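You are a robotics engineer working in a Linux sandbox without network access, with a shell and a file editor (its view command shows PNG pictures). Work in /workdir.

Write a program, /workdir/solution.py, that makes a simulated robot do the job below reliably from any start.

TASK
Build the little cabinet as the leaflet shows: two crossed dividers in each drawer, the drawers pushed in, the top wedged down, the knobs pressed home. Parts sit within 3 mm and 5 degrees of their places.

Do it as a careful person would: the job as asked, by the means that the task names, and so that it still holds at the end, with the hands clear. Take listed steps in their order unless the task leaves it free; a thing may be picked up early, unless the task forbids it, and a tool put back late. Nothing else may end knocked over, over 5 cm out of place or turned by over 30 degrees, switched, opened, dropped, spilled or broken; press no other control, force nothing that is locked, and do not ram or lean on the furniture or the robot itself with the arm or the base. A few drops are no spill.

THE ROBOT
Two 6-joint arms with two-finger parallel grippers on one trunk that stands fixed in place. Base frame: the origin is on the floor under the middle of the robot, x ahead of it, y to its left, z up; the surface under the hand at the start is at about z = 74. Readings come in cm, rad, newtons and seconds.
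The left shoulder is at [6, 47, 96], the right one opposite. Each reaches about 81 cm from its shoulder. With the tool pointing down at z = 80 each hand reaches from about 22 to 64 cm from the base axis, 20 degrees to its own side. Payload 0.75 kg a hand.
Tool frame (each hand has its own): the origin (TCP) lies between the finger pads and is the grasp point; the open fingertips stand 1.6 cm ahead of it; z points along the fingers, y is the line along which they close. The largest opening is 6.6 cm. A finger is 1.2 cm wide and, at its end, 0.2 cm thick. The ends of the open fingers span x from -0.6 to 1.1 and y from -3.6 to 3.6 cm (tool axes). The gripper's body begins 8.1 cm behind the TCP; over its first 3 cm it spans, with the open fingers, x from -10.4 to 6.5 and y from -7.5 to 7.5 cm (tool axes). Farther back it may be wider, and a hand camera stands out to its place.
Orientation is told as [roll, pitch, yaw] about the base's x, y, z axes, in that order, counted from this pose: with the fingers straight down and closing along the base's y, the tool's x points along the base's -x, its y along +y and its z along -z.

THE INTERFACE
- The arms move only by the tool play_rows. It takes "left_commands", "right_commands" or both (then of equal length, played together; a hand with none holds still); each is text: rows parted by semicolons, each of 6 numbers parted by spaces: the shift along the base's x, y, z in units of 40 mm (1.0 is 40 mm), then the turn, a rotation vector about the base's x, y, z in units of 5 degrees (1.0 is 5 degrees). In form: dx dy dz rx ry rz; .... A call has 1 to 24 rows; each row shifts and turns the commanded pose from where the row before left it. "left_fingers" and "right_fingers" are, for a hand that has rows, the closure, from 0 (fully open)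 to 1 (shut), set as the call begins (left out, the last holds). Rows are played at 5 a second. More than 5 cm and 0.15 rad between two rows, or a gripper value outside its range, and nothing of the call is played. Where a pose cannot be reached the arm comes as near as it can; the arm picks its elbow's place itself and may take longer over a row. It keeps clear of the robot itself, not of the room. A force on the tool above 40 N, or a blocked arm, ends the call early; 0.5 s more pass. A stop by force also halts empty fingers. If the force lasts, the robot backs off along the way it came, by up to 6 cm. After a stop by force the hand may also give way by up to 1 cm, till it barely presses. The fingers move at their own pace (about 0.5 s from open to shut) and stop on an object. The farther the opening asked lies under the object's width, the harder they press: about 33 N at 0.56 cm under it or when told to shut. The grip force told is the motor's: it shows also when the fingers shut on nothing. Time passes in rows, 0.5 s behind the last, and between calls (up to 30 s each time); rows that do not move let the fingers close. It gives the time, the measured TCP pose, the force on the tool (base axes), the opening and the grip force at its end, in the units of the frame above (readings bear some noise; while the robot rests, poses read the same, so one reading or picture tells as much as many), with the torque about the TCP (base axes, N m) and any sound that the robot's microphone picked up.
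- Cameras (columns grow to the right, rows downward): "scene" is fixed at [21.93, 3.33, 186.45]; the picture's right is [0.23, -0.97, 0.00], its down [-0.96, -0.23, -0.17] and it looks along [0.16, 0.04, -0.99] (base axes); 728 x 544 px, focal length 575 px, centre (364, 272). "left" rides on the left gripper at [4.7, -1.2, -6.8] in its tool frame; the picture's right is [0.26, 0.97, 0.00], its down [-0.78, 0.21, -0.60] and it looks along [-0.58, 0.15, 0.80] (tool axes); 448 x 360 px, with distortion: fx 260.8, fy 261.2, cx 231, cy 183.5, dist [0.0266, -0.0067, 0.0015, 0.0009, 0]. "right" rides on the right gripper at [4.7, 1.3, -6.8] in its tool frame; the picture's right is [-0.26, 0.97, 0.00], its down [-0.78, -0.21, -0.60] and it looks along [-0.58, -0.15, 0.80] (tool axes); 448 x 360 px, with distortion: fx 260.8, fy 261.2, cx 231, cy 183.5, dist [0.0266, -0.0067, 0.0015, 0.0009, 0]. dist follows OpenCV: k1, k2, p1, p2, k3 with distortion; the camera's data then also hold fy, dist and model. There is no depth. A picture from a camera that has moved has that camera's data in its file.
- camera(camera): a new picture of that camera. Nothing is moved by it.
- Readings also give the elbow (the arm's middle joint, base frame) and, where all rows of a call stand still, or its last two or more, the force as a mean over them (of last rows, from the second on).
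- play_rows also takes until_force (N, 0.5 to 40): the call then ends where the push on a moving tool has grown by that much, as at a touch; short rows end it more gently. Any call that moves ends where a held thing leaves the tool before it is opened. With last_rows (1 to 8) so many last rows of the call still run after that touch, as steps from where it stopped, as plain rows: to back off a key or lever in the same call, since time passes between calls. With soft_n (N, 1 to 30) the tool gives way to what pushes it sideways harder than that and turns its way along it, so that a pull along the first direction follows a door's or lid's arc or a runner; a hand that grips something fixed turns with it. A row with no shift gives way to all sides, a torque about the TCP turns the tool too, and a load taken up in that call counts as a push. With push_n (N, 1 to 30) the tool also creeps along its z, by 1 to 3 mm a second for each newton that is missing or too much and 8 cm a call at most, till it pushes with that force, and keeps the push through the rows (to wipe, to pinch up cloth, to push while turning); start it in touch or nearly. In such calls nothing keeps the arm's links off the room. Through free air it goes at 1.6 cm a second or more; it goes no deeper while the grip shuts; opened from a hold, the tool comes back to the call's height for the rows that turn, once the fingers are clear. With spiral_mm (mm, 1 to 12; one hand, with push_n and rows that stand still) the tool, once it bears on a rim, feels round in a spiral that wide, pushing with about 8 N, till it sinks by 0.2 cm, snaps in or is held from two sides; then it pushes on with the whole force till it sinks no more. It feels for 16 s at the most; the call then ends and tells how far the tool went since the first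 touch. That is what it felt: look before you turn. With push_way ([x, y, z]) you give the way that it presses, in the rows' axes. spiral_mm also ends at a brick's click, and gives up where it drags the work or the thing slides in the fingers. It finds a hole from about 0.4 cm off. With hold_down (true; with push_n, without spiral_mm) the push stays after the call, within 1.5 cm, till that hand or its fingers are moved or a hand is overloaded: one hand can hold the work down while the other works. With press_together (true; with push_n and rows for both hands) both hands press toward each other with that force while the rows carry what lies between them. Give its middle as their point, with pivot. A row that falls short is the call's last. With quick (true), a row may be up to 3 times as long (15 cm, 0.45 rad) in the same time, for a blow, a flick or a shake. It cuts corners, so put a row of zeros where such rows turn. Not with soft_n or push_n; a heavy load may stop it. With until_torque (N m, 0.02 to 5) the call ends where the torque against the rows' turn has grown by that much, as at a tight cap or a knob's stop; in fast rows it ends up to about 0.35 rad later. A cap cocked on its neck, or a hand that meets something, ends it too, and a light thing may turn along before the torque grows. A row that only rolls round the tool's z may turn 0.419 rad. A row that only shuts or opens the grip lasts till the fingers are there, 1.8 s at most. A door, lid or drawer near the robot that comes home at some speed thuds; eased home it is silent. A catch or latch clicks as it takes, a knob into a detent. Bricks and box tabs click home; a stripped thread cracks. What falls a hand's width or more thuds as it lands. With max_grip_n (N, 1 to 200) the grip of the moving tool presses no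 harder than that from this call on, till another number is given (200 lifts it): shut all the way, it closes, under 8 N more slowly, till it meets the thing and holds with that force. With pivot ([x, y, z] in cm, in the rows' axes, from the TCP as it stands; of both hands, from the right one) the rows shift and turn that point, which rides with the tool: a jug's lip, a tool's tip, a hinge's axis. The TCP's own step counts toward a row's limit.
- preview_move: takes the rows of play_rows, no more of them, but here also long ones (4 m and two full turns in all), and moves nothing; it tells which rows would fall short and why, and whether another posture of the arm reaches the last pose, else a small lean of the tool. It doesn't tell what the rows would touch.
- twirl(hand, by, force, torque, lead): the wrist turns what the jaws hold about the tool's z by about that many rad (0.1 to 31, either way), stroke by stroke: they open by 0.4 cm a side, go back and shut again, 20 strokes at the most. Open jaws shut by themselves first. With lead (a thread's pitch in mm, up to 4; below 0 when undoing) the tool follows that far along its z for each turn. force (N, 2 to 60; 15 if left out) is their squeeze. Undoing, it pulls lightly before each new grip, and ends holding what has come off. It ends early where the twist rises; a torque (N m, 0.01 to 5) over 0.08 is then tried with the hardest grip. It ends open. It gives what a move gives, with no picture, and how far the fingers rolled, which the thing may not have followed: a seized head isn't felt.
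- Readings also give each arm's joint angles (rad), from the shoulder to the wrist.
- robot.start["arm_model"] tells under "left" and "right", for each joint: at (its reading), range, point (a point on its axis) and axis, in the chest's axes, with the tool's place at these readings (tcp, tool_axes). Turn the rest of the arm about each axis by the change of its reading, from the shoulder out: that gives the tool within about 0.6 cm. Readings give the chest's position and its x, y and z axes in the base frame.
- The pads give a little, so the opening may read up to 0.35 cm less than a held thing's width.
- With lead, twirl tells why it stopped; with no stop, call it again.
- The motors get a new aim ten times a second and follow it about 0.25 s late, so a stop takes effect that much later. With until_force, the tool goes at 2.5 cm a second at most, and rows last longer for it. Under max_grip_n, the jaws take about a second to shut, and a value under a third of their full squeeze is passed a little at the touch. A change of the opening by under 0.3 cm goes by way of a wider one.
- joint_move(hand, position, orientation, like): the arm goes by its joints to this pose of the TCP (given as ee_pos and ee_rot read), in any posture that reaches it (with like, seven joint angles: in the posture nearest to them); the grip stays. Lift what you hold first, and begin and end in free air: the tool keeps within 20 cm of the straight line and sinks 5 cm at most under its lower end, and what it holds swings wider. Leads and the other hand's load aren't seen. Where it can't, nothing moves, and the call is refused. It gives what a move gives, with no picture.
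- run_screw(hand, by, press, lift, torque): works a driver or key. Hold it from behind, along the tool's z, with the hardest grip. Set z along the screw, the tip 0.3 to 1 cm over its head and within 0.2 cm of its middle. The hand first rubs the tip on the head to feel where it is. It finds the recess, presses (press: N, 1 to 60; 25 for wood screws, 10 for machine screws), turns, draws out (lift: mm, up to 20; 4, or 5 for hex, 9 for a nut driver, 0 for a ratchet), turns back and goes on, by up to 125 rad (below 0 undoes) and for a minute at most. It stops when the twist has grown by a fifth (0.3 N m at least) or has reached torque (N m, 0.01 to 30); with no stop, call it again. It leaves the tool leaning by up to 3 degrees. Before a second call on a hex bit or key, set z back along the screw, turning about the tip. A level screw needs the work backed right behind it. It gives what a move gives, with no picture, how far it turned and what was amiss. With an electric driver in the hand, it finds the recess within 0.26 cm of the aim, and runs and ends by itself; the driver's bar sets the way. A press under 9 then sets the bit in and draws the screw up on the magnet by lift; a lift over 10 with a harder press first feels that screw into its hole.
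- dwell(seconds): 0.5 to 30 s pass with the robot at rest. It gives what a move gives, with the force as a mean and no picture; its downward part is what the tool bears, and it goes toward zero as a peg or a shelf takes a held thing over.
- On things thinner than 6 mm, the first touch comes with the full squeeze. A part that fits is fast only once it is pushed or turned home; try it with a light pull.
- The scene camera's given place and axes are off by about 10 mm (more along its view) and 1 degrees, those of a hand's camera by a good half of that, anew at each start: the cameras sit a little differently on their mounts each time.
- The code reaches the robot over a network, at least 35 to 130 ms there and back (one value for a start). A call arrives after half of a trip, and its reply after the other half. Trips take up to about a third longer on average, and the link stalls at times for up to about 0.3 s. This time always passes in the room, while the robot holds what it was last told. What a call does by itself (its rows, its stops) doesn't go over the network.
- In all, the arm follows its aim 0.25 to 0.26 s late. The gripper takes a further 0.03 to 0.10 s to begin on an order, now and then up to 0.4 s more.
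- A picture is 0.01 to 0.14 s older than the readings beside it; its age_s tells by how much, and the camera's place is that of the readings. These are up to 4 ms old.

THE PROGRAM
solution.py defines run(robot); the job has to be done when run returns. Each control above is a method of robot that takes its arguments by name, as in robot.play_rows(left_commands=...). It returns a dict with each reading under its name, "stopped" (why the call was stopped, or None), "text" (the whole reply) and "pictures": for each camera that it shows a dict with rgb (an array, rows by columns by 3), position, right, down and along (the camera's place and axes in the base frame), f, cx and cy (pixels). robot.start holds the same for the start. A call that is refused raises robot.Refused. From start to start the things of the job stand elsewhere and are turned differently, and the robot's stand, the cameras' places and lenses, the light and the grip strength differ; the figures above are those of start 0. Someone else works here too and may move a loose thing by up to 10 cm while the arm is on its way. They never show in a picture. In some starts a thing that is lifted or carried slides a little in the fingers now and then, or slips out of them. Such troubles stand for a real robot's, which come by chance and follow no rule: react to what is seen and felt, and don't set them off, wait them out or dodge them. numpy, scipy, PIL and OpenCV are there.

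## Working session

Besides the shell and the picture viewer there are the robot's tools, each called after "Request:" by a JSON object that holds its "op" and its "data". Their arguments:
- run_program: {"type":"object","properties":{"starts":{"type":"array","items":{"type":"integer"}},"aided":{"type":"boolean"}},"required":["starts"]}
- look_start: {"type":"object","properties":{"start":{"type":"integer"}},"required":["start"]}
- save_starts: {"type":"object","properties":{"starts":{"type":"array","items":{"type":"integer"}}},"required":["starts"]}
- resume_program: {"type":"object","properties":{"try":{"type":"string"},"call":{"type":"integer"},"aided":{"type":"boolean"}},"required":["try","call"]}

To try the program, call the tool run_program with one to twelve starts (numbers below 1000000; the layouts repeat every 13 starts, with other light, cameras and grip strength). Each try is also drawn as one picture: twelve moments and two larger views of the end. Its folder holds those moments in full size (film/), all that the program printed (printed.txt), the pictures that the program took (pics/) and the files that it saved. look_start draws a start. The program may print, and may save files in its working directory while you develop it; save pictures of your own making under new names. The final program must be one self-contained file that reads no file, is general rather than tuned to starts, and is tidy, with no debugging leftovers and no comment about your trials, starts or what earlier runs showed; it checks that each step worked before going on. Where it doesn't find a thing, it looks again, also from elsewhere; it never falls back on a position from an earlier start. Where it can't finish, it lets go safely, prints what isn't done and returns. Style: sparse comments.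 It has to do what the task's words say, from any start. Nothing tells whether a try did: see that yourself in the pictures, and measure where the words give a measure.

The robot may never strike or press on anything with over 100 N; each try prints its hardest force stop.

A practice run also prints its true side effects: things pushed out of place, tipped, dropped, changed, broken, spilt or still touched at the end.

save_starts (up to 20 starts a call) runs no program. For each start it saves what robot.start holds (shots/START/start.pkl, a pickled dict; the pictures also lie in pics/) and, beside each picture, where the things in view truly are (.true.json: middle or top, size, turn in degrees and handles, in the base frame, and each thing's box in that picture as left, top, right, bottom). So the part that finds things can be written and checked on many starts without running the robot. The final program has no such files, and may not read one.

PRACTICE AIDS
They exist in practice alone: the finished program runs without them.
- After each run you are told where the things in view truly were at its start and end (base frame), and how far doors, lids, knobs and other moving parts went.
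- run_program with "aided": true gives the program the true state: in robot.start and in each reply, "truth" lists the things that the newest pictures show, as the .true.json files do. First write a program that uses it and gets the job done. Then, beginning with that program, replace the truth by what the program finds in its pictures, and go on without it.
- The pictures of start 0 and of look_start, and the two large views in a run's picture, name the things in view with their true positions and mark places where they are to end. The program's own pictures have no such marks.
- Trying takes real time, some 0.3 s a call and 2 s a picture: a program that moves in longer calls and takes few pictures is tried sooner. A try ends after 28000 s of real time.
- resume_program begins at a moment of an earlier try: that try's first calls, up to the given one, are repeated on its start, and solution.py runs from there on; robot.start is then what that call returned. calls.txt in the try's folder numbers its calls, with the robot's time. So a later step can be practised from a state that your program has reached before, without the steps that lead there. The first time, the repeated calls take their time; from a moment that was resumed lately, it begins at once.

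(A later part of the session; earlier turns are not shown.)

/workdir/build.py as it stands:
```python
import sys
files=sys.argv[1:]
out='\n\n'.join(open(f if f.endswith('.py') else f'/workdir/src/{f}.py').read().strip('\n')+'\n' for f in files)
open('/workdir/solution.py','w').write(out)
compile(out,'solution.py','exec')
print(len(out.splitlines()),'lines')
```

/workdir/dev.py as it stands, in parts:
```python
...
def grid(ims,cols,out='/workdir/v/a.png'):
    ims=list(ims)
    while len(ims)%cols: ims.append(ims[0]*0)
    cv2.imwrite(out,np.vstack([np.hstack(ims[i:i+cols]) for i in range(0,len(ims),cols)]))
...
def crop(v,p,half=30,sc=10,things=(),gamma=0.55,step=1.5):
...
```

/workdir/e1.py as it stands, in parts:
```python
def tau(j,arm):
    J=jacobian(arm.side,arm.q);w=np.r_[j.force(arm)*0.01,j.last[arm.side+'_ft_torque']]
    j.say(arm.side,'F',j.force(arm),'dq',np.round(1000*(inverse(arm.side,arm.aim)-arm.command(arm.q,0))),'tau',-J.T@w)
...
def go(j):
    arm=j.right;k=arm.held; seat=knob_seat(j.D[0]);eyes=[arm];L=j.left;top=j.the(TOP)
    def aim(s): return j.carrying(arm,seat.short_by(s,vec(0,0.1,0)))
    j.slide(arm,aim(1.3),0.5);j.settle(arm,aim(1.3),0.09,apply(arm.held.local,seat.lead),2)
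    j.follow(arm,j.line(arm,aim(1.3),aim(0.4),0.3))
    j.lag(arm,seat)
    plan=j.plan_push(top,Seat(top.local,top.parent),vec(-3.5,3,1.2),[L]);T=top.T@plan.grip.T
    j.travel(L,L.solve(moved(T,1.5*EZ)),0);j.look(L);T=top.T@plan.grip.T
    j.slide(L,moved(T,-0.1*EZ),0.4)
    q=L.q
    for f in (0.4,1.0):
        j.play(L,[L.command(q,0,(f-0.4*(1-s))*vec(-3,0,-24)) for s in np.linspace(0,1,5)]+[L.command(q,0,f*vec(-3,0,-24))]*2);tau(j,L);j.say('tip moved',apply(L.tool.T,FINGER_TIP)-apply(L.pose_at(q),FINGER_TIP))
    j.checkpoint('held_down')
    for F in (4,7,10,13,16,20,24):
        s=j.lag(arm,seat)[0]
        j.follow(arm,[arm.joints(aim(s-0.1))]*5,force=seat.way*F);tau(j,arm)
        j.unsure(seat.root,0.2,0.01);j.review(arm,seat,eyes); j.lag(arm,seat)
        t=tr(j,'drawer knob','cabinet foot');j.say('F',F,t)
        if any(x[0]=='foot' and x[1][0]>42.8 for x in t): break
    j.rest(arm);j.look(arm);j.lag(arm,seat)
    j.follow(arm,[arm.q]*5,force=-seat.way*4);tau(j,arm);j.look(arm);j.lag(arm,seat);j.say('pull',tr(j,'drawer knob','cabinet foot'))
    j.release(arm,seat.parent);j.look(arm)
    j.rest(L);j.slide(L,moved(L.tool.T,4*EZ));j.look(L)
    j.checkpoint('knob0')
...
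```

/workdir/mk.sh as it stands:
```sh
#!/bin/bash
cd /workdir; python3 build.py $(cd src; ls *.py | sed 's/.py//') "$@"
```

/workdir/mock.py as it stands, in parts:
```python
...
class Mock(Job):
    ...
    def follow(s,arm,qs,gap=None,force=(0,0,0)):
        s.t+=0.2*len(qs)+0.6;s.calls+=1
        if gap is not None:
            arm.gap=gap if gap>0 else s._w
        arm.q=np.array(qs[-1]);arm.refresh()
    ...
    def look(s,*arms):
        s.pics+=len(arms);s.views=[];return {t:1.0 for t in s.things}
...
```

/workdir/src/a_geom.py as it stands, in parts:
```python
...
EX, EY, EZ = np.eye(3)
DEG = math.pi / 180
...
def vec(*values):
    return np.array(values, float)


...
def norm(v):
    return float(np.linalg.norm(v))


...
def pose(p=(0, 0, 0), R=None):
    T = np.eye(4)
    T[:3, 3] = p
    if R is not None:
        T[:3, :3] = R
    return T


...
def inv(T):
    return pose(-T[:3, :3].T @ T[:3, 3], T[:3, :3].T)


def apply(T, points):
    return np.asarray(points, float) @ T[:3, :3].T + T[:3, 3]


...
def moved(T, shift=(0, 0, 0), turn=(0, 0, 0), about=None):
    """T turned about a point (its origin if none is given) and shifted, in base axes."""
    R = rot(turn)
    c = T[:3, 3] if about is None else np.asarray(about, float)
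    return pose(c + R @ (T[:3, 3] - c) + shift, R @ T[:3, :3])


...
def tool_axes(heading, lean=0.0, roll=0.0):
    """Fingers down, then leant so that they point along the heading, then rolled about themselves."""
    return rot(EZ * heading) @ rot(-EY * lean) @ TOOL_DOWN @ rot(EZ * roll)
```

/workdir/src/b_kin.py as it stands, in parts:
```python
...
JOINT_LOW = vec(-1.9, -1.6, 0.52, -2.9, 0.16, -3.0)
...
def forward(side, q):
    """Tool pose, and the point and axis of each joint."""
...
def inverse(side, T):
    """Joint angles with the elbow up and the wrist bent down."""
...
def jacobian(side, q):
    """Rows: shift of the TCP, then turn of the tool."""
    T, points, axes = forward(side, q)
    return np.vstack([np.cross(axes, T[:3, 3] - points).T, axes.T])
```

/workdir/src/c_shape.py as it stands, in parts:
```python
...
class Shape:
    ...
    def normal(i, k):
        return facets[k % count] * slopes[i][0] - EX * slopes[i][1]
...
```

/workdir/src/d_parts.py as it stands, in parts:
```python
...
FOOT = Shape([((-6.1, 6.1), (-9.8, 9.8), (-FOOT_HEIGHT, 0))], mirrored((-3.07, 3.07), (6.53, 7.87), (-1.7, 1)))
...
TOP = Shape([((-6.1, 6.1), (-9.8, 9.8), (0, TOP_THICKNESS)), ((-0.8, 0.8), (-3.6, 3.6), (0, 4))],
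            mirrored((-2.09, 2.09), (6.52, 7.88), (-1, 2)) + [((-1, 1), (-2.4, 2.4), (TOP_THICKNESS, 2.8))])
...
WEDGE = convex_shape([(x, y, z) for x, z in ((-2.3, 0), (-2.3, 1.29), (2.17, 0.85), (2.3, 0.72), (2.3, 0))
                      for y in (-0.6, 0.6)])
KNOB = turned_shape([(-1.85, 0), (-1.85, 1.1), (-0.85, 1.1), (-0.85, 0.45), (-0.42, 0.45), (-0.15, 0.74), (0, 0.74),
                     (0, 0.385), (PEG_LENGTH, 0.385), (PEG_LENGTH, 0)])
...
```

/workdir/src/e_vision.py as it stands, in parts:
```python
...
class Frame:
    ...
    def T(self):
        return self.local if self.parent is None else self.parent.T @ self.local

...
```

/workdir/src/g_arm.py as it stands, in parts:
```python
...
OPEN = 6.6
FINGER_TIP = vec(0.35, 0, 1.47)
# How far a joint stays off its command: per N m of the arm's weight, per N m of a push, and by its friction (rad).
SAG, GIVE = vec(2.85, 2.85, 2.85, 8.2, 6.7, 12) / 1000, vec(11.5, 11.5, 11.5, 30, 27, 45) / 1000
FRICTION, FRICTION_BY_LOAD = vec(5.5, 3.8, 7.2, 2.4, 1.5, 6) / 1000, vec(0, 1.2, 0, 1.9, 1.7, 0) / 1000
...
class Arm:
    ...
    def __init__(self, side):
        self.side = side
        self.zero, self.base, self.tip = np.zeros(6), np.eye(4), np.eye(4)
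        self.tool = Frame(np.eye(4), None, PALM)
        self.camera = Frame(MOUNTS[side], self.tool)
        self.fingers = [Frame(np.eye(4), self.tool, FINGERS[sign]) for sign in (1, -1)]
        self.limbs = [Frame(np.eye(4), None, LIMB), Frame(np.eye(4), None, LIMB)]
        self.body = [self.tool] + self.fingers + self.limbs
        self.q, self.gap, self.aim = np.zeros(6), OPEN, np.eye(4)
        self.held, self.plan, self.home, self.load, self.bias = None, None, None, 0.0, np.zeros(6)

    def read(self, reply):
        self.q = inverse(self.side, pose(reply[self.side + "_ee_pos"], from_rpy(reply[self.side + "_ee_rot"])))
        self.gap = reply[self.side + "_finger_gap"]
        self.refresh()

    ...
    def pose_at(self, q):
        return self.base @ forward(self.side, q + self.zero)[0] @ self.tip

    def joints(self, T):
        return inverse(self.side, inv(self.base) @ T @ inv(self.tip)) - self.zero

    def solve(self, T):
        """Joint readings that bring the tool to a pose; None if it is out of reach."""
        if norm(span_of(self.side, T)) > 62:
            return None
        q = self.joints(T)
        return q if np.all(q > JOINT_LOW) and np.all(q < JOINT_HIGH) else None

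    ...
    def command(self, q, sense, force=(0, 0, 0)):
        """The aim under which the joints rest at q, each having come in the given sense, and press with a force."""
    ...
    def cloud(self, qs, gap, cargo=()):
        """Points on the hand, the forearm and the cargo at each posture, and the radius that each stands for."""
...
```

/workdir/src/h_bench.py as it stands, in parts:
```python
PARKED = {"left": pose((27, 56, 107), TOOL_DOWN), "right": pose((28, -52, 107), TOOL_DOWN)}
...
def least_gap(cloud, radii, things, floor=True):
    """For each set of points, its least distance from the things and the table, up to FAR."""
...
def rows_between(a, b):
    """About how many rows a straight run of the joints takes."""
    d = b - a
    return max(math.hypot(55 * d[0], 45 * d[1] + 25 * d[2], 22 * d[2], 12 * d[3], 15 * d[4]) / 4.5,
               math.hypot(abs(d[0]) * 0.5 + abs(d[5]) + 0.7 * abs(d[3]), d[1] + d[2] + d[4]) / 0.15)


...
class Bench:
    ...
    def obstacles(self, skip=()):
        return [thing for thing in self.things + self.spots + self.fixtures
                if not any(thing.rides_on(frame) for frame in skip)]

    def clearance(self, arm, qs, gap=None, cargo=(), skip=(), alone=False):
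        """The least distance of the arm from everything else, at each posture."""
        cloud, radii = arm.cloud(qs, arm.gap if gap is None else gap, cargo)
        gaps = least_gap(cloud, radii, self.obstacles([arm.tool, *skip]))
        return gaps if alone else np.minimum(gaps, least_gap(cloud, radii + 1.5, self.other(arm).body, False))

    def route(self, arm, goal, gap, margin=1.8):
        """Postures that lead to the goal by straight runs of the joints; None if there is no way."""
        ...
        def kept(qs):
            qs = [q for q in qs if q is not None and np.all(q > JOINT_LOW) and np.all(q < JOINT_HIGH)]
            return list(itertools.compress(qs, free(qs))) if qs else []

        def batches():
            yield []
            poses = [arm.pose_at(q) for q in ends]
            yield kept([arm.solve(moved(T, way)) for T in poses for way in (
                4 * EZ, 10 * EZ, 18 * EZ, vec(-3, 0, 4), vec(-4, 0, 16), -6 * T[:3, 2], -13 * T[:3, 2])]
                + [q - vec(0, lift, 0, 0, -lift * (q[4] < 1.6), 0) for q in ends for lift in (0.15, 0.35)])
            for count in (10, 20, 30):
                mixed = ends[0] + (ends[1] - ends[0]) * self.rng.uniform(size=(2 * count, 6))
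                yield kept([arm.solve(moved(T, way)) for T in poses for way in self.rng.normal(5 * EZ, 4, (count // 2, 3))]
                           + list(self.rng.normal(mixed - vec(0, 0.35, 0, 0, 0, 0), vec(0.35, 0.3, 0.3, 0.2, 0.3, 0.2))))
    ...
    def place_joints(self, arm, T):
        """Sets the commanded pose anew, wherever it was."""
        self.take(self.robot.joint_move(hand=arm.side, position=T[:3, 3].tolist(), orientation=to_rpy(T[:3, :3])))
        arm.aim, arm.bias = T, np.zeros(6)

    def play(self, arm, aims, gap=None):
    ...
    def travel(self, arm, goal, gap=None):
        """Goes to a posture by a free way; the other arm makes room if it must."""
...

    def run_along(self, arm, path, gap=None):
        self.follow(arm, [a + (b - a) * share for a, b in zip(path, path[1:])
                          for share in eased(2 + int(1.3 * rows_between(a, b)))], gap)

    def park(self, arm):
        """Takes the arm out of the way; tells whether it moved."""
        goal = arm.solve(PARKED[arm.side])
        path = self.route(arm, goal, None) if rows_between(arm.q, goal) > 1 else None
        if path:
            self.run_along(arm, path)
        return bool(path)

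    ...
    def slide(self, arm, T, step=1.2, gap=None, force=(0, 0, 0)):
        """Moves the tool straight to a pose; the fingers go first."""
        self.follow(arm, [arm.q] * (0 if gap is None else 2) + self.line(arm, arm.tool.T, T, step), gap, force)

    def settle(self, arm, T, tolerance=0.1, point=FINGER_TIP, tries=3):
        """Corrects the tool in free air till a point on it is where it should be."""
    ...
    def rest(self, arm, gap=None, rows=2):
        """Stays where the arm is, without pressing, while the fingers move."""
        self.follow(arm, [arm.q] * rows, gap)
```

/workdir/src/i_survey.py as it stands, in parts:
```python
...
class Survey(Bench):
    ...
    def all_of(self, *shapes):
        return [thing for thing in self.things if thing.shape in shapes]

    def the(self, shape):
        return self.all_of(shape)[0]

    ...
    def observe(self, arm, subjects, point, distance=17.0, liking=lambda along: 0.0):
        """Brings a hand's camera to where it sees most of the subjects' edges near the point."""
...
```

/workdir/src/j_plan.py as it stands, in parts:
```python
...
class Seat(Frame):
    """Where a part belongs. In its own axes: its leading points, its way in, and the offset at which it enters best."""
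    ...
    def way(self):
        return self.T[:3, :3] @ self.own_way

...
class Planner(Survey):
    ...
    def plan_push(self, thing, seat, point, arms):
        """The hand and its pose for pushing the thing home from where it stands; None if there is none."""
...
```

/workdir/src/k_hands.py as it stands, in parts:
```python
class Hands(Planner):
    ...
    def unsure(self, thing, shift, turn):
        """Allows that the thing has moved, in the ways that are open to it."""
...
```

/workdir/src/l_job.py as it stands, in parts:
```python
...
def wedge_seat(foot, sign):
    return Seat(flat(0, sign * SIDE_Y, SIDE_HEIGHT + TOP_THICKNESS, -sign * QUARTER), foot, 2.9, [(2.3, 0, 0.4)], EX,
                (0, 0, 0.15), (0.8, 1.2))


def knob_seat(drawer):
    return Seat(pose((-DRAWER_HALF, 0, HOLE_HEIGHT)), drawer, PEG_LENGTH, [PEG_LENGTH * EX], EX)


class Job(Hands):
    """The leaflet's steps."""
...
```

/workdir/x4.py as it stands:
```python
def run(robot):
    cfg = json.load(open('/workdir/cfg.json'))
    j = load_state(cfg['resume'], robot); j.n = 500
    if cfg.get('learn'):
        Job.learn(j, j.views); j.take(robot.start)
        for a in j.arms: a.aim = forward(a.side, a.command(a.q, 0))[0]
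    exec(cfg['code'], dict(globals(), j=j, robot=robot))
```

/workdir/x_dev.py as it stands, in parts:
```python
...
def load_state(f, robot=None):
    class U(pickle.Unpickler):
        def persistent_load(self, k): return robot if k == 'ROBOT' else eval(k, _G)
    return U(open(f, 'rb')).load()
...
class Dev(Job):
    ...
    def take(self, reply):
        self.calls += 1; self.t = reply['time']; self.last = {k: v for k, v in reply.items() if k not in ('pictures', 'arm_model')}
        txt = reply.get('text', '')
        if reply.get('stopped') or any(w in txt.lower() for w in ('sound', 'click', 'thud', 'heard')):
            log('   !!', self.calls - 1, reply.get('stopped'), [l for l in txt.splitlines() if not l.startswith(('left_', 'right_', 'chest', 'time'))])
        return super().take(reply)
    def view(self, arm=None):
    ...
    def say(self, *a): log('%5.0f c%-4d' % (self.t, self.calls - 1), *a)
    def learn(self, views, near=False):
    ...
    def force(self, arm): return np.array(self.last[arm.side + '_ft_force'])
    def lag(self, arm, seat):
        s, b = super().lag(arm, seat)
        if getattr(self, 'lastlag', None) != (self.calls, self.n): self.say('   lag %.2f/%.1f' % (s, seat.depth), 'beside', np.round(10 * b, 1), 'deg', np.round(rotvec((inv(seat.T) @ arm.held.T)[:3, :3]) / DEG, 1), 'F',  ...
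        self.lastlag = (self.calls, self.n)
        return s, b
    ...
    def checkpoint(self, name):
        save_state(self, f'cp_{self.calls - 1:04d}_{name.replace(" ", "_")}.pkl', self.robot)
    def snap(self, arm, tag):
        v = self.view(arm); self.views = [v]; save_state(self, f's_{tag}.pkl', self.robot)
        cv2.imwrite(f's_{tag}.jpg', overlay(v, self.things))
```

```bash
cd /workdir && sed -i 's/vec(11.5, 11.5, 11.5, 30, 27, 45)/vec(8, 4.5, 4.5, 12, 10, 20)/' src/g_arm.py && python3 - <<'E'
s=open('e1.py').read()
a=s.index("    for f in (0.4,1.0):");b=s.index("    j.checkpoint('held_down')")
s=s[:a]+"""    rec=[]
    def note(a):
        J=jacobian(a.side,a.q);w=np.r_[j.force(a)*0.01,j.last[a.side+'_ft_torque']]
        rec.append((a.side,a.q,inverse(a.side,a.aim),a.command(a.q,0),-J.T@w));pickle.dump(rec,open('rec.pkl','wb'))
    j.play(L,[L.command(q,0,s*vec(-1,0,-14)) for s in np.linspace(0,1,5)]);tau(j,L)
    for n in range(24):
        j.play(L,[L.command(q,0,vec(-1,0,-14))+j.rng.normal(0,1,6)*vec(8,10,10,15,15,20)/1000]*3);note(L)
    j.play(L,[L.command(q,0,s*vec(-3,0,-22)) for s in (0.7,0.85,1,1,1)]);tau(j,L)
"""+s[b:]
s=s.replace("force=seat.way*F);tau(j,arm)","force=seat.way*F);tau(j,arm);note(arm)")
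s=s.replace("    j.lag(arm,seat)\n    plan=","    j.follow(arm,[arm.joints(aim(0.5))]*3);j.lag(arm,seat)\n    plan=")
open('e1.py','w').write(s)
E
./mk.sh x_dev.py x4.py
```

```text
2170 lines
```

Request:
{"op": "resume_program", "data": {"try": "021_start2", "call": 506, "aided": true}}

```text
start 2: the program ran to its end; ended at 906 s after 81 calls; force stops 0; side effects: none; picture: runs/026_start2/film.png
truly, at the start (base frame, cm): cabinet foot middle [45.1, 6.9, 75.1], turned -82.0 degrees; cabinet side middle [51.3, -7.9, 83.7], turned -90.0 degrees; cabinet side middle [51.3, -14.1, 83.7], turned -90.0 degrees; cabinet back middle [51.3, -19.7, 81.0], turned 0.0 degrees; cabinet top middle [34.2, -15.9, 76.0], turned -87.0 degrees; tusk wedge middle [62.3, -24.1, 74.6], turned 17.0 degrees; tusk wedge middle [62.6, 10.8, 74.6], turned -61.0 degrees; drawer box middle [31.8, 26.3, 75.8], turned -81.0 degrees; long divider middle [30.6, 44.0, 76.1], turned -90.0 degrees; short divider middle [35.0, 44.0, 76.1], turned -90.0 degrees; drawer box middle [44.8, 25.9, 75.8], turned -86.0 degrees; long divider middle [39.6, 44.0, 76.1], turned -90.0 degrees; short divider middle [44.0, 44.0, 76.1], turned -90.0 degrees; drawer box middle [60.5, 27.6, 75.8], turned -91.0 degrees; long divider middle [48.6, 44.0, 76.1], turned -90.0 degrees; drawer knob middle [51.2, -41.8, 75.5], turned -105.0 degrees
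truly, at the end (base frame, cm): cabinet foot middle [42.3, 6.8, 75.1], turned -91.0 degrees; cabinet side middle [42.5, 13.6, 83.7], turned -91.0 degrees; cabinet side middle [42.2, 0.0, 83.7], turned -91.0 degrees; cabinet top middle [42.3, 6.8, 91.2], turned -91.0 degrees; tusk wedge middle [62.3, -24.1, 74.6], turned 17.0 degrees; tusk wedge middle [42.4, 14.2, 91.0], turned 88.0 degrees; drawer box middle [41.6, 6.8, 78.0], turned -91.0 degrees; drawer box middle [41.9, 6.8, 82.6], turned -91.0 degrees; drawer box middle [41.8, 6.8, 87.2], turned -91.0 degrees; drawer knob middle [51.2, -41.8, 75.5], turned -105.0 degrees; drawer knob middle [35.8, 6.9, 78.2], turned -90.0 degrees; drawer knob middle [44.1, -23.2, 75.5], turned -163.0 degrees; leaflet middle [79.9, 29.6, 87.3], turned -87.0 degrees; small frame middle [35.3, -83.0, 76.3], turned -90.0 degrees
Traceback (most recent call last):
  File "<string>", line 43, in <module>
  File "<string>", line 42, in go
  File "solution.py", line 1204, in travel
    raise Trouble(f"the {arm.side} arm finds no free way")
<run_path>.Trouble: the left arm finds no free way
```

```bash
cd /workdir && cut -c1-180 runs/026_start2/log.txt | grep -v ' look' | head -70; python3 - <<'E'
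import pickle,numpy as np
np.set_printoptions(precision=2,suppress=True)
R=pickle.load(open('/workdir/runs/026_start2/rec.pkl','rb'))
for side in('left','right'):
    r=[x for x in R if x[0]==side];dq=np.array([x[2]-x[3] for x in r])*1000;t=np.array([x[4] for x in r])
    for k in range(6):
        p=np.polyfit(dq[:,k],t[:,k],1);print(side,k,'give %.1f'%(1/p[0]),'offset mrad %.1f'%(-p[1]/p[0]),'res mrad %.1f'%(np.std(t[:,k]-np.polyval(p,dq[:,k]))/p[0]),'sd %.1f mean %.1f'%(dq[:,k].std(),dq[:,k].mean()))
E
```

```text
  808 c512     lag 0.80/0.9 beside [0.  1.7 0.5] deg [-0.1  0.2 -0.2] F [-2.3  2.2  1.2] 
  816 c516  left F [ 2.2 -2.1 11.9] dq [ -5.  35.  14.  13.   8. -13.] tau [-0.17  6.1   4.87  0.35  1.17 -0.03]
  847 c541  left F [ 2.7 -1.8 20.8] dq [-9. 51. 30. 18.  8. -6.] tau [-0.45 10.3   7.58  0.67  1.33  0.01]
  847 c541     lag 0.80/0.9 beside [0.  1.5 0.4] deg [-0.1  0.4 -0. ] F [-1.3  0.4 -0.1] 
  849 c542  right F [-3.  -1.5  0.5] dq [-22.  10.  -3.  -3.   1.  -6.] tau [-1.41 -0.04 -0.43 -0.19  0.12  0.06]
  849 c543     lag 0.69/0.9 beside [0.  0.3 0.2] deg [ 0.2 -2.1 -1. ] F [-3.  -1.5  0.5] TRUE-bel mm [-1  1  0] z [76.9, 79.3]/[76.9 79.2] tilt 94
  849 c543  F 4 [('foot', [42.3, 6.8, 75.1], 0), ('knob', [35.7, 7.0, 78.1], 94)]
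  851 c544  right F [-3.4  2.6  0.1] dq [-35.  -5.   0.  -2.  -1.  -3.] tau [-2.59  0.36  0.55  0.01  0.69  0.  ]
  851 c545     lag 0.63/0.9 beside [0.  0.3 0. ] deg [-0.2 -1.5 -0.5] F [-3.4  2.6  0.1] TRUE-bel mm [-3  0  0] z [76.9, 79.3]/[76.9 79.2] tilt 93
  851 c545  F 7 [('foot', [42.3, 6.8, 75.1], 0), ('knob', [35.7, 6.9, 78.1], 93)]
  853 c546  right F [-4.9  0.4 -1.4] dq [-48.  -5.   1.  -7.  -1.  -1.] tau [-2.86 -0.95 -0.65 -0.47  0.62  0.  ]
  853 c547     lag 0.54/0.9 beside [0.  0.1 0.2] deg [-0.3 -0.8 -0.5] F [-4.9  0.4 -1.4] TRUE-bel mm [-2  0  0] z [77.0, 79.3]/[77.  79.2] tilt 92
  853 c547  F 10 [('foot', [42.3, 6.8, 75.1], 0), ('knob', [35.8, 6.9, 78.1], 92)]
  855 c548  right F [-7.1  3.5 -2.5] dq [-61.  -7.   2. -10.  -1.   4.] tau [-4.89 -1.26 -0.34 -0.52  1.29  0.04]
  855 c549     lag 0.42/0.9 beside [0.  0.1 0.3] deg [-0.5 -0.7 -0.3] F [-7.1  3.5 -2.5] TRUE-bel mm [-2  0  0] z [77.0, 79.3]/[77.  79.2] tilt 92
  855 c549  F 13 [('foot', [42.3, 6.8, 75.1], 0), ('knob', [36.0, 6.9, 78.1], 92)]
  858 c550  right F [-10.7   1.2  -1.2] dq [-75.  -7.   3. -23.   2.   4.] tau [-6.2  -1.03 -0.86 -0.83  1.1   0.03]
  858 c551     lag 0.36/0.9 beside [0.  0.  0.4] deg [-0.5 -0.6 -0.5] F [-10.7   1.2  -1.2] TRUE-bel mm [-2  0  1] z [77.0, 79.3]/[77.  79.2] tilt 92
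  858 c551  F 16 [('foot', [42.3, 6.8, 75.1], 0), ('knob', [36.0, 6.9, 78.2], 92)]
  860 c552  right F [-12.    1.8  -1. ] dq [-94.  -9.   3. -21.  -0.   4.] tau [-7.1  -0.9  -0.76 -0.89  1.33  0.05]
  860 c553     lag 0.30/0.9 beside [0.  0.1 0.3] deg [-0.5 -0.4 -0.6] F [-12.    1.8  -1. ] TRUE-bel mm [-2  0  1] z [77.0, 79.3]/[77.  79.2] tilt 91
  860 c553  F 20 [('foot', [42.3, 6.8, 75.1], 0), ('knob', [36.1, 6.9, 78.2], 91)]
  862 c554  right F [-14.1   4.4  -4. ] dq [-111.   -6.   -4.  -25.    9.   -1.] tau [-8.96 -2.31 -1.08 -1.24  2.14 -0.03]
  862 c555     lag 0.26/0.9 beside [ 0.  -0.2  0.6] deg [-0.2 -0.3 -0.6] F [-14.1   4.4  -4. ] TRUE-bel mm [-2  1  0] z [77.1, 79.3]/[77.1 79.3] tilt 91
  862 c555  F 24 [('foot', [42.3, 6.8, 75.1], 0), ('knob', [36.1, 6.9, 78.2], 91)]
  864 c557     lag 0.26/0.9 beside [ 0.  -0.   0.5] deg [-0.1 -0.4 -0.6] F [-0.1  2.1  0.3] TRUE-bel mm [-2  0  0] z [77.0, 79.3]/[77.1 79.3] tilt 91
  866 c558  right F [ 1.1  1.8 -1.5] dq [12. -0.  3.  1. -6. -0.] tau [ 0.06 -0.56  0.11  0.05  0.33  0.02]
  866 c559     lag 0.56/0.9 beside [0.  1.1 0.4] deg [-0.2 -0.4 -0.4] F [ 1.1  1.8 -1.5] TRUE-bel mm [ 1 -1  1] z [77.1, 79.3]/[77.  79.2] tilt 91
  866 c559  pull [('foot', [42.3, 6.8, 75.1], 0), ('knob', [35.8, 7.0, 78.2], 91)]
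  886 c576  wedge 3 [('foot', [42.3, 6.8, 75.1], 0), ('edge', [42.4, 14.2, 91.0], 0)] [-0.06  0.01  0.01]
  896 c586  wedge 5 [('foot', [42.3, 6.8, 75.1], 0), ('edge', [42.4, 14.2, 91.0], 0)] [-0.02  0.    0.  ]
left 0 give 14.4 offset mrad -2.4 res mrad 5.2 sd 8.6 mean -5.6
left 1 give 4.3 offset mrad 6.8 res mrad 3.9 sd 7.6 mean 33.2
left 2 give 5.3 offset mrad -6.0 res mrad 3.0 sd 7.9 mean 15.8
left 3 give 25.2 offset mrad 4.2 res mrad 3.3 sd 5.7 mean 12.3
left 4 give 13.0 offset mrad -8.4 res mrad 5.2 sd 6.9 mean -1.6
left 5 give 146.7 offset mrad -7.9 res mrad 7.1 sd 4.8 mean -10.3
right 0 give 11.9 offset mrad -5.9 res mrad 4.2 sd 29.8 mean -63.7
right 1 give 15.5 offset mrad 9.3 res mrad 10.9 sd 5.8 mean -4.3
right 2 give 83.9 offset mrad 43.3 res mrad 41.1 sd 2.5 mean 0.5
right 3 give 23.6 offset mrad 0.9 res mrad 2.8 sd 9.0 mean -13.1
right 4 give 8.5 offset mrad -7.6 res mrad 3.8 sd 3.4 mean 1.3
right 5 give 632.2 offset mrad -14.3 res mrad 18.8 sd 3.6 mean 0.1
```

```bash
cd /workdir && grep ' look' runs/026_start2/log.txt | tail -9 | cut -c1-100; ls runs/026_start2/*.jpg | tail -3; cat > t18.py <<'E'
exec(open('/workdir/dev.py').read())
ims=[]
for n in (513,517):
    j=load_state(f'runs/026_start2/k{n}.pkl');Job.learn(j,j.views)
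    k=[t for t in j.all_of(KNOB if n==513 else WEDGE) if t.parent][0];v=j.views[-1]
    ims+=[crop(v,apply(k.T,(-0.3,0,0)),55,5),crop(v,apply(k.T,(-0.3,0,0)),55,5,j.things)]
    print(apply(inv(k.T),v.frame.place),k.local[:3,3])
ims+=[cv2.resize(cv2.imread(f)[:,:,:],(550,550)) for f in glob.glob('runs/026_start2/s_leaf*.jpg')]
grid(ims,3)
E
python3 t18.py
```

```text
  866 c559   look 510R 0.1s 
  870 c563   look 511R 0.2s top 0.07(0.1) short_di 0.43(0.1)
  872 c566   look 512L 0.1s top 0.63(0.4)
  872 c567   look 513L 0.1s 
  879 c569   look 514L 0.1s wedge 0.21(0.1)
  879 c569   look 515L 0.2s wedge 0.79(1.0)
  886 c576   look 516L 0.2s left_sid 0.76(0.6) wedge 0.75(0.8)
  888 c578   look 517L 0.1s 
  896 c586   look 518L 0.2s 
runs/026_start2/o516a.jpg
runs/026_start2/o517a.jpg
runs/026_start2/o518a.jpg
[ 4.31  9.27 24.58] [-5.45  0.14  1.92]
[-13.57  -4.7    2.75] [ 0.02  7.27 14.21]
```

View /workdir/v/a.png

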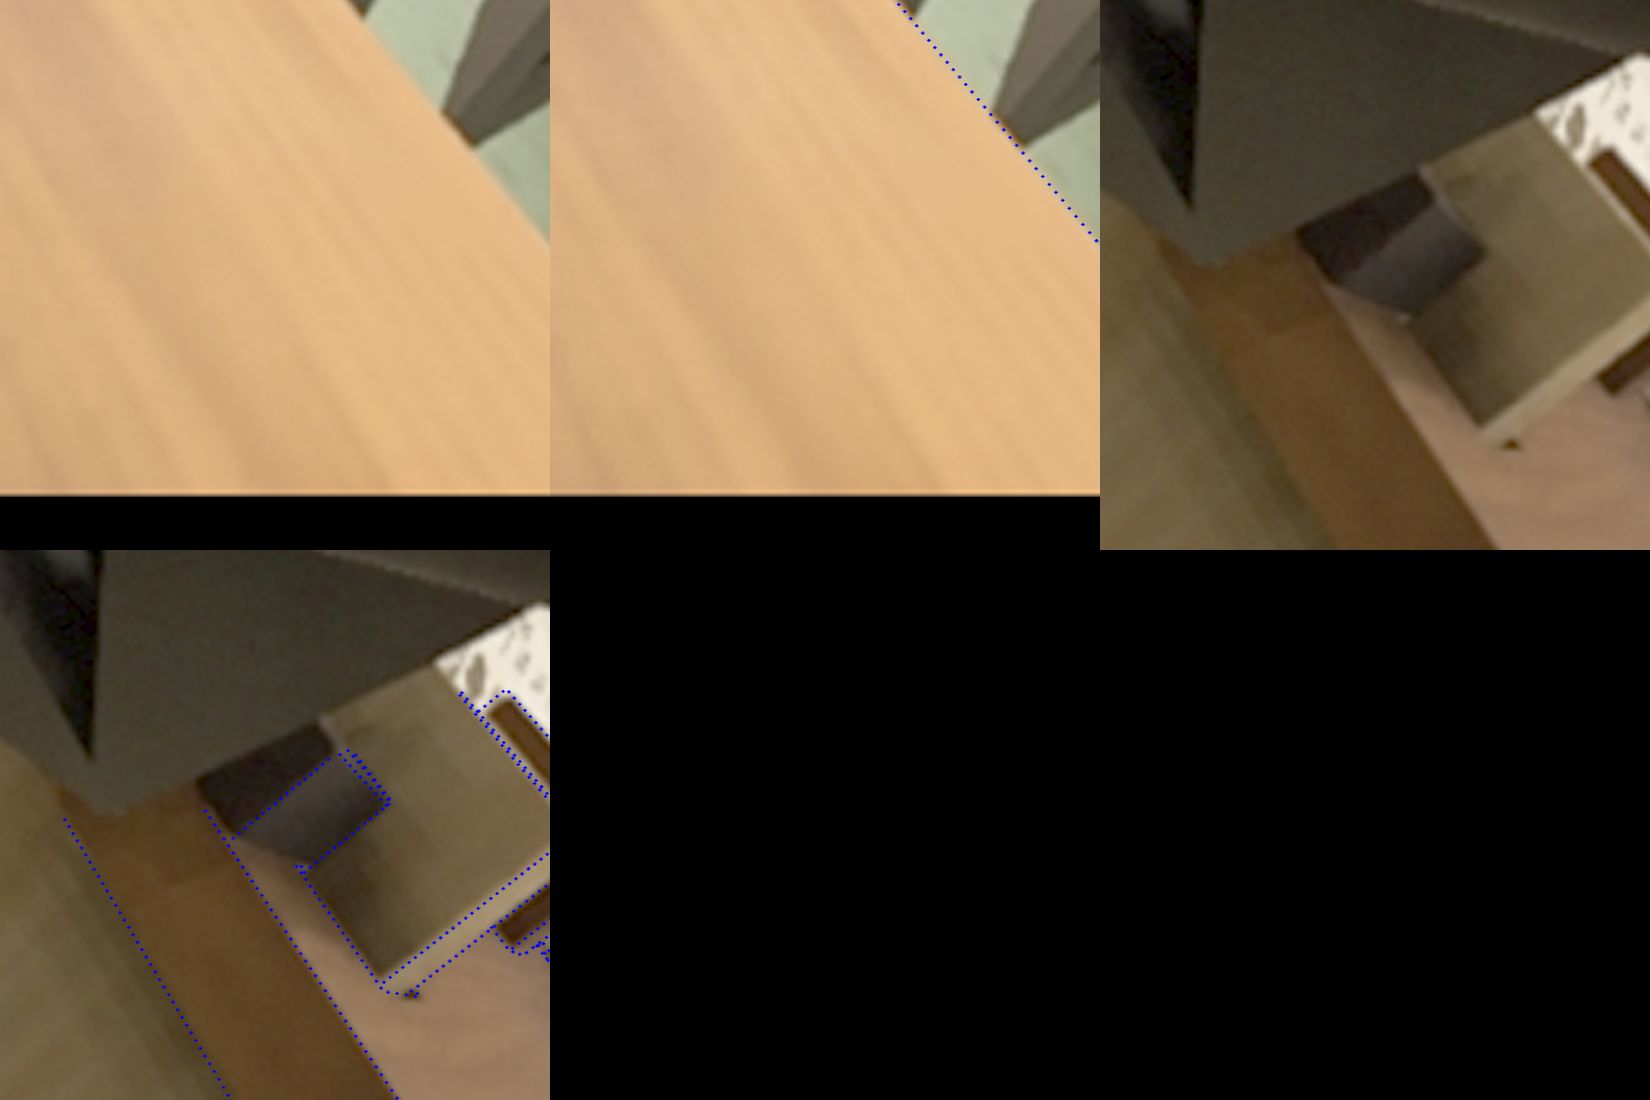

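```bash
cd /workdir && sed -i 's/vec(8, 4.5, 4.5, 12, 10, 20)/vec(12, 4.5, 5, 24, 12, 40)/' src/g_arm.py && ls runs/026_start2/cp_* && sed -n '563,568p' runs/026_start2/calls.txt && cat > cfg.json <<'E'
{"resume":"/workdir/runs/026_start2/cp_0567_knob0.pkl","code":"exec(open('/workdir/e1.py').read())"}
E
cat > e1.py <<'E'
def tr(j,*names): return [(t['name'][-4:],t['centre']) for t in j.truth if t['name'] in names and abs(t['centre'][1]-7)<11 and (t['centre'][2]<80 or 'wedge' in t['name'])]
def touch(j,arm,thing,seat,point):
    plan=j.plan_push(thing,seat,vec(*point),[arm])
    def at(d): return thing.T@pose(-d*seat.own_way)@plan.grip.T
    j.travel(arm,arm.solve(at(1.5)),0);j.look(arm);j.slide(arm,at(0.5),0.5);j.settle(arm,at(0.5),0.12);j.slide(arm,at(-0.1),0.3)
    return at
def bear(j,arm,F):
    q=arm.q;j.play(arm,[arm.command(q,0,F*s) for s in (0.7,0.85,1,1,1)]);j.say(arm.side,F,'read',j.force(arm),'moved',apply(arm.tool.T,FINGER_TIP)-apply(arm.pose_at(q),FINGER_TIP))
def go(j):
    j.calls-=1
    L,R,top,foot=j.left,j.right,j.the(TOP),j.the(FOOT)
    k=[t for t in j.all_of(KNOB) if t.parent][0];ks=knob_seat(j.D[0]);w=[t for t in j.all_of(WEDGE) if t.parent][0];ws=wedge_seat(foot,1)
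    j.park(R)
    j.observe(L,[k],k.place,13,lambda a:-4*abs(a[0]));j.unsure(k,0.5,0.05);j.look(L);j.snap(L,'k1')
    for thing,seat,point,arm,other,spot in ((k,ks,(-1.85,0,0),R,L,(-3.5,3,1.2)),(w,ws,(-2.3,0,0.65),L,R,(-3.5,-3,1.2))):
        j.park(other)
        at=touch(j,arm,thing,seat,point)
        touch(j,other,top,Seat(top.local,top.parent),spot)
        for f in (0.5,1): bear(j,other,f*(-4*seat.way-23*EZ))
        for F in (4,8,12,16,20,24):
            bear(j,arm,seat.way*F);j.view(arm);t=tr(j,'drawer knob','cabinet foot','tusk wedge','drawer box');j.say('   ',t)
            if any(x[0]=='foot' and norm(vec(*x[1][:2])-(42.3,6.8))>0.5 for x in t): break
        j.rest(arm);j.slide(arm,at(3));j.rest(other);j.slide(other,moved(other.tool.T,3*EZ));j.park(other)
        if thing is k:
            j.park(R);j.observe(L,[k],k.place,13,lambda a:-4*abs(a[0]));j.unsure(k,0.5,0.05);j.look(L);j.snap(L,'k2')
    j.observe(L,[w],w.place,13,lambda a:4*a[0]);j.unsure(w,0.5,0.05);j.look(L);j.snap(L,'w2')
    j.park(L)
    T=pose((56,30,88),tool_axes(-10*DEG,55*DEG,math.pi));q=L.solve(T)
    j.travel(L,q,OPEN);j.snap(L,'leaf')
try: go(j)
except Exception: print(traceback.format_exc()[-600:])
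E
./mk.sh x_dev.py x4.py
```

```text
runs/026_start2/cp_0541_held_down.pkl
runs/026_start2/cp_0566_knob0.pkl
563 871.1 s play_rows
564 872.5 s play_rows
565 872.7 s camera
566 873.3 s camera
567 878.8 s play_rows
568 878.9 s camera
2170 lines
```

Request:
{"op": "resume_program", "data": {"try": "026_start2", "call": 566, "aided": true}}

```text
start 2: the program crashed; ended at 873 s after 0 calls; force stops 0; side effects: none; picture: runs/027_start2/film.png
truly, at the start (base frame, cm): cabinet foot middle [45.1, 6.9, 75.1], turned -82.0 degrees; cabinet side middle [51.3, -7.9, 83.7], turned -90.0 degrees; cabinet side middle [51.3, -14.1, 83.7], turned -90.0 degrees; cabinet back middle [51.3, -19.7, 81.0], turned 0.0 degrees; cabinet top middle [34.2, -15.9, 76.0], turned -87.0 degrees; tusk wedge middle [62.3, -24.1, 74.6], turned 17.0 degrees; tusk wedge middle [62.6, 10.8, 74.6], turned -61.0 degrees; drawer box middle [31.8, 26.3, 75.8], turned -81.0 degrees; long divider middle [30.6, 44.0, 76.1], turned -90.0 degrees; short divider middle [35.0, 44.0, 76.1], turned -90.0 degrees; drawer box middle [44.8, 25.9, 75.8], turned -86.0 degrees; long divider middle [39.6, 44.0, 76.1], turned -90.0 degrees; short divider middle [44.0, 44.0, 76.1], turned -90.0 degrees; drawer box middle [60.5, 27.6, 75.8], turned -91.0 degrees; long divider middle [48.6, 44.0, 76.1], turned -90.0 degrees; drawer knob middle [51.2, -41.8, 75.5], turned -105.0 degrees
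truly, at the end (base frame, cm): cabinet foot middle [42.3, 6.8, 75.1], turned -91.0 degrees; cabinet side middle [42.5, 13.7, 83.7], turned -91.0 degrees; cabinet side middle [42.2, 0.0, 83.7], turned -91.0 degrees; cabinet top middle [42.3, 6.8, 91.2], turned -91.0 degrees; tusk wedge middle [62.3, -24.1, 74.6], turned 17.0 degrees; drawer box middle [41.5, 6.9, 78.0], turned -91.0 degrees; long divider middle [41.8, 6.9, 78.1], turned 89.0 degrees; short divider middle [41.8, 6.9, 78.1], turned -1.0 degrees; drawer box middle [41.8, 6.8, 82.6], turned -91.0 degrees; drawer box middle [41.8, 6.8, 87.2], turned -91.0 degrees; drawer knob middle [51.2, -41.8, 75.5], turned -105.0 degrees; drawer knob middle [35.7, 7.0, 78.2], turned -91.0 degrees; drawer knob middle [44.1, -23.2, 75.5], turned -163.0 degrees
Traceback (most recent call last):
  File "solution.py", line 2166, in run
    j = load_state(cfg['resume'], robot); j.n = 500
  File "solution.py", line 2059, in load_state
    return U(open(f, 'rb')).load()
             ~~~~^^^^^^^^^
FileNotFoundError: [Errno 2] No such file or directory: '/workdir/runs/026_start2/cp_0567_knob0.pkl'
```

```bash
cd /workdir && cut -c1-170 runs/027_start2/log.txt | grep -v ' look' | head -70
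```

```text
cut: runs/027_start2/log.txt: No such file or directory
```

```bash
cd /workdir && sed -i 's/cp_0567/cp_0566/' cfg.json && sed -i '/j.calls-=1/d' e1.py
```

```text
(no output)
```

Request:
{"op": "resume_program", "data": {"try": "026_start2", "call": 566, "aided": true}}

```text
start 2: the program ran to its end; ended at 912 s after 28 calls; force stops 0; side effects: cb top is still touched; picture: runs/028_start2/film.png
truly, at the start (base frame, cm): cabinet foot middle [45.1, 6.9, 75.1], turned -82.0 degrees; cabinet side middle [51.3, -7.9, 83.7], turned -90.0 degrees; cabinet side middle [51.3, -14.1, 83.7], turned -90.0 degrees; cabinet back middle [51.3, -19.7, 81.0], turned 0.0 degrees; cabinet top middle [34.2, -15.9, 76.0], turned -87.0 degrees; tusk wedge middle [62.3, -24.1, 74.6], turned 17.0 degrees; tusk wedge middle [62.6, 10.8, 74.6], turned -61.0 degrees; drawer box middle [31.8, 26.3, 75.8], turned -81.0 degrees; long divider middle [30.6, 44.0, 76.1], turned -90.0 degrees; short divider middle [35.0, 44.0, 76.1], turned -90.0 degrees; drawer box middle [44.8, 25.9, 75.8], turned -86.0 degrees; long divider middle [39.6, 44.0, 76.1], turned -90.0 degrees; short divider middle [44.0, 44.0, 76.1], turned -90.0 degrees; drawer box middle [60.5, 27.6, 75.8], turned -91.0 degrees; long divider middle [48.6, 44.0, 76.1], turned -90.0 degrees; drawer knob middle [51.2, -41.8, 75.5], turned -105.0 degrees
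truly, at the end (base frame, cm): cabinet foot middle [42.3, 6.8, 75.1], turned -91.0 degrees; cabinet side middle [42.5, 13.7, 83.7], turned -91.0 degrees; cabinet side middle [42.2, 0.0, 83.7], turned -91.0 degrees; cabinet back middle [47.0, 6.7, 82.6], turned 89.0 degrees; cabinet top middle [42.3, 6.9, 91.2], turned -91.0 degrees; tusk wedge middle [62.3, -24.1, 74.6], turned 17.0 degrees; tusk wedge middle [42.4, 14.3, 91.0], turned 87.0 degrees; drawer box middle [41.9, 6.9, 78.0], turned -91.0 degrees; drawer box middle [41.9, 6.9, 82.6], turned -91.0 degrees; drawer box middle [41.8, 6.8, 87.2], turned -91.0 degrees; drawer knob middle [51.2, -41.8, 75.5], turned -105.0 degrees; drawer knob middle [36.2, 7.1, 78.3], turned -96.0 degrees; drawer knob middle [44.1, -23.2, 75.5], turned -163.0 degrees
Traceback (most recent call last):
  File "<string>", line 29, in <module>
  File "<string>", line 20, in go
  File "<string>", line 8, in bear
  File "solution.py", line 1184, in play
    raise Trouble(f"the {arm.side} arm was stopped: {reply['stopped']}")
<run_path>.Trouble: the right arm was stopped: stopped in row 5 (right hand): the arm was blocked (hand on something outside); the commanded pose is now the measured one
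```

```bash
cd /workdir && cut -c1-170 runs/028_start2/log.txt | grep -v ' look' | head -70
```

```text
  901 c583  left [ -2.     0.01 -11.49] read [ 5.5 -3.4 10.1] moved [-0.06  0.07 -0.03]
  902 c584  left [ -4.     0.02 -22.97] read [ 6.9 -2.2 23.8] moved [-0.13  0.1  -0.02]
  904 c585  right [ 4.   -0.02 -0.03] read [-5.1 -1.4 -0.6] moved [0.   0.02 0.08]
  904 c586      [('foot', [42.3, 6.8, 75.1]), ('edge', [42.3, 14.4, 91.1]), (' box', [41.8, 6.9, 78.0]), ('knob', [36.1, 7.1, 78.2])]
  906 c587  right [ 8.   -0.05 -0.05] read [-6.9  1.2 -0.1] moved [0.03 0.14 0.12]
  906 c588      [('foot', [42.3, 6.8, 75.1]), ('edge', [42.3, 14.4, 91.1]), (' box', [41.8, 6.9, 78.0]), ('knob', [36.1, 7.1, 78.3])]
  908 c589  right [12.   -0.07 -0.08] read [-10.9   1.7  -0.7] moved [0.03 0.1  0.15]
  908 c590      [('foot', [42.3, 6.8, 75.1]), ('edge', [42.3, 14.4, 91.1]), (' box', [41.8, 6.9, 78.0]), ('knob', [36.1, 7.2, 78.4])]
  909 c591  right [16.  -0.1 -0.1] read [-14.5   2.7   1.1] moved [0.13 0.07 0.19]
  909 c592      [('foot', [42.3, 6.8, 75.1]), ('edge', [42.3, 14.4, 91.1]), (' box', [41.8, 6.9, 78.0]), ('knob', [36.2, 7.2, 78.5])]
   !! 593 stopped in row 5 (right hand): the arm was blocked (hand on something outside); the commanded pose is now the measured one ["right joints allow a turn about the
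```

```bash
cd /workdir && cat > t18.py <<'E'
exec(open('/workdir/dev.py').read())
j=load_state(f'runs/028_start2/s_k1.pkl')
k=[t for t in j.all_of(KNOB) if t.parent][0];v=j.views[-1]
ims=[crop(v,apply(k.T,(-0.3,0,0)),50,6.5),crop(v,apply(k.T,(-0.3,0,0)),50,6.5,j.things)]
print(apply(inv(k.T),v.frame.place),k.local[:3,3])
grid(ims,2)
E
python3 t18.py
```

```text
[ 4.34  9.36 24.67] [-5.45  0.14  1.92]
```

View /workdir/v/a.png

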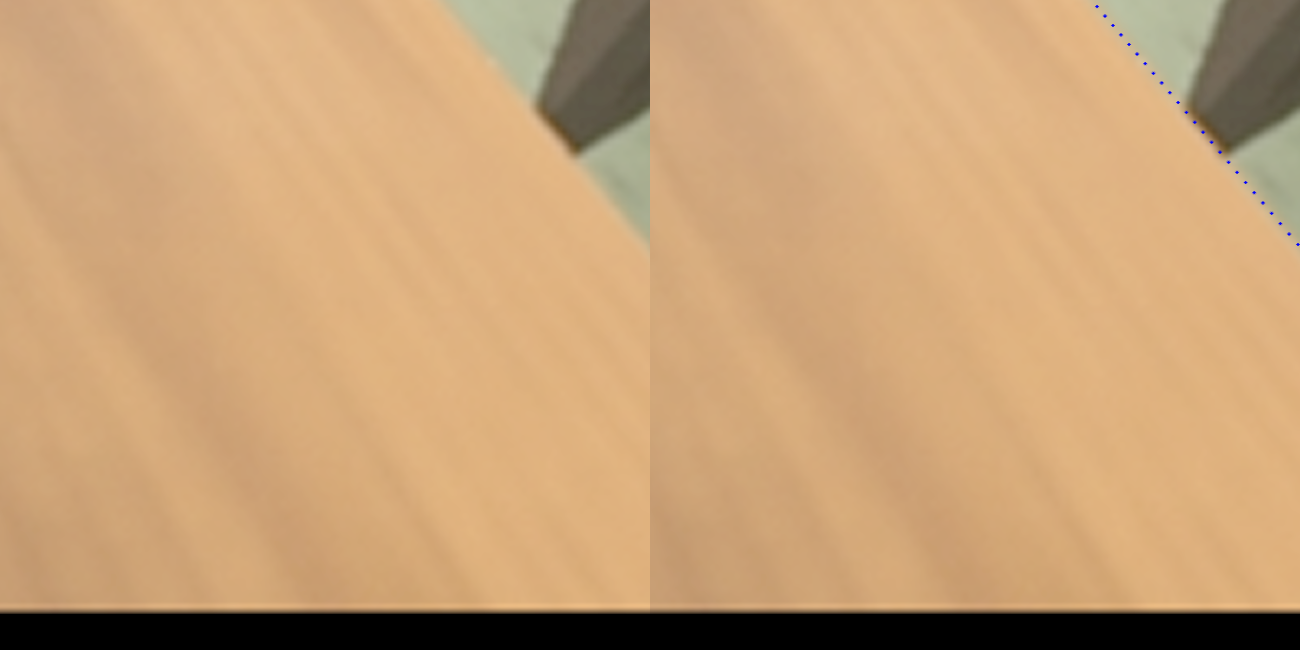

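```bash
cd /workdir && cat > t18.py <<'E'
exec(open('/workdir/dev.py').read())
j=load_state(f'runs/028_start2/s_k1.pkl')
for a in j.arms:
    print(a.side,a.q,a.tool.place,a.gap,j.clearance(a,[a.q]),j.clearance(a,[a.q],alone=True))
    c,r=a.cloud([a.q],a.gap)
    print([(t.name,round(float(least_gap(c,r,[t],False)[0]),2)) for t in j.obstacles([a.tool])+j.other(a).body if least_gap(c,r,[t],False)[0]<2.5])
    t=time.time();p=j.route(a,a.solve(PARKED[a.side]),None);print(p and len(p),time.time()-t)
print(JOINT_LOW)
E
python3 t18.py
```

```text
left [-0.79  0.34  1.45 -0.23  1.15  1.65] [37.45  9.96 96.38] 0.0 [2.66] [2.66]
[]
2 0.037685394287109375
right [ 1.39  0.86  1.33 -1.21  0.9   2.21] [31.51  6.2  81.4 ] 3.24 [1.25] [1.25]
[('knob', 1.89), ('', 1.25)]
5 1.1509618759155273
[-1.9  -1.6   0.52 -2.9   0.16 -3.  ]
```

```bash
cd /workdir && python3 - <<'E'
p='src/h_bench.py';s=open(p).read()
s=s.replace("""            for count in (10, 20, 30):
""","""            yield kept(arm.trail[-16:])
            for count in (10, 20, 30, 40):
""")
s=s.replace("""    def run_along(self, arm, path, gap=None):
""","""    def run_along(self, arm, path, gap=None):
        arm.trail += path[:-1]
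""")
s=s.replace("""        path = self.route(arm, goal, None) if rows_between(arm.q, goal) > 1 else None
""","""        path = rows_between(arm.q, goal) > 1 and (self.route(arm, goal, None) or self.route(arm, goal, None, 1.0))
""")
open(p,'w').write(s)
p='src/g_arm.py';s=open(p).read()
s=s.replace("self.q, self.gap, self.aim = np.zeros(6), OPEN, np.eye(4)","self.q, self.gap, self.aim, self.trail = np.zeros(6), OPEN, np.eye(4), []")
open(p,'w').write(s)
p='x_dev.py';s=open(p).read()
s=s.replace("    return U(open(f, 'rb')).load()","    j = U(open(f, 'rb')).load()\n    for a in j.arms: a.__dict__.setdefault('trail', [])\n    return j")
open(p,'w').write(s)
s=open('e1.py').read()
s=s.replace("""        for F in (4,8,12,16,20,24):
            bear(j,arm,seat.way*F);j.view(arm)""","""        for F in (5,10,14,18,24):
            if F<15: bear(j,arm,seat.way*F)
            else:
                r=j.take(robot.play_rows(**{arm.side+'_commands':';'.join(['0 0 0 0 0 0']*20)},push_n=F,push_way=seat.way.tolist()));j.say('push_n',F,j.force(arm),r['stopped'],[l for l in r['text'].splitlines() if not l.startswith(('left_','right_','chest','time'))][:3])
            j.view(arm)""")
s=s.replace("j.rest(arm);j.slide(arm,at(3))","j.place_joints(arm,forward(arm.side,arm.command(arm.joints(at(1.5)),0))[0]);j.slide(arm,at(3))")
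open('e1.py','w').write(s)
E
./mk.sh x_dev.py x4.py
```

```text
2174 lines
```

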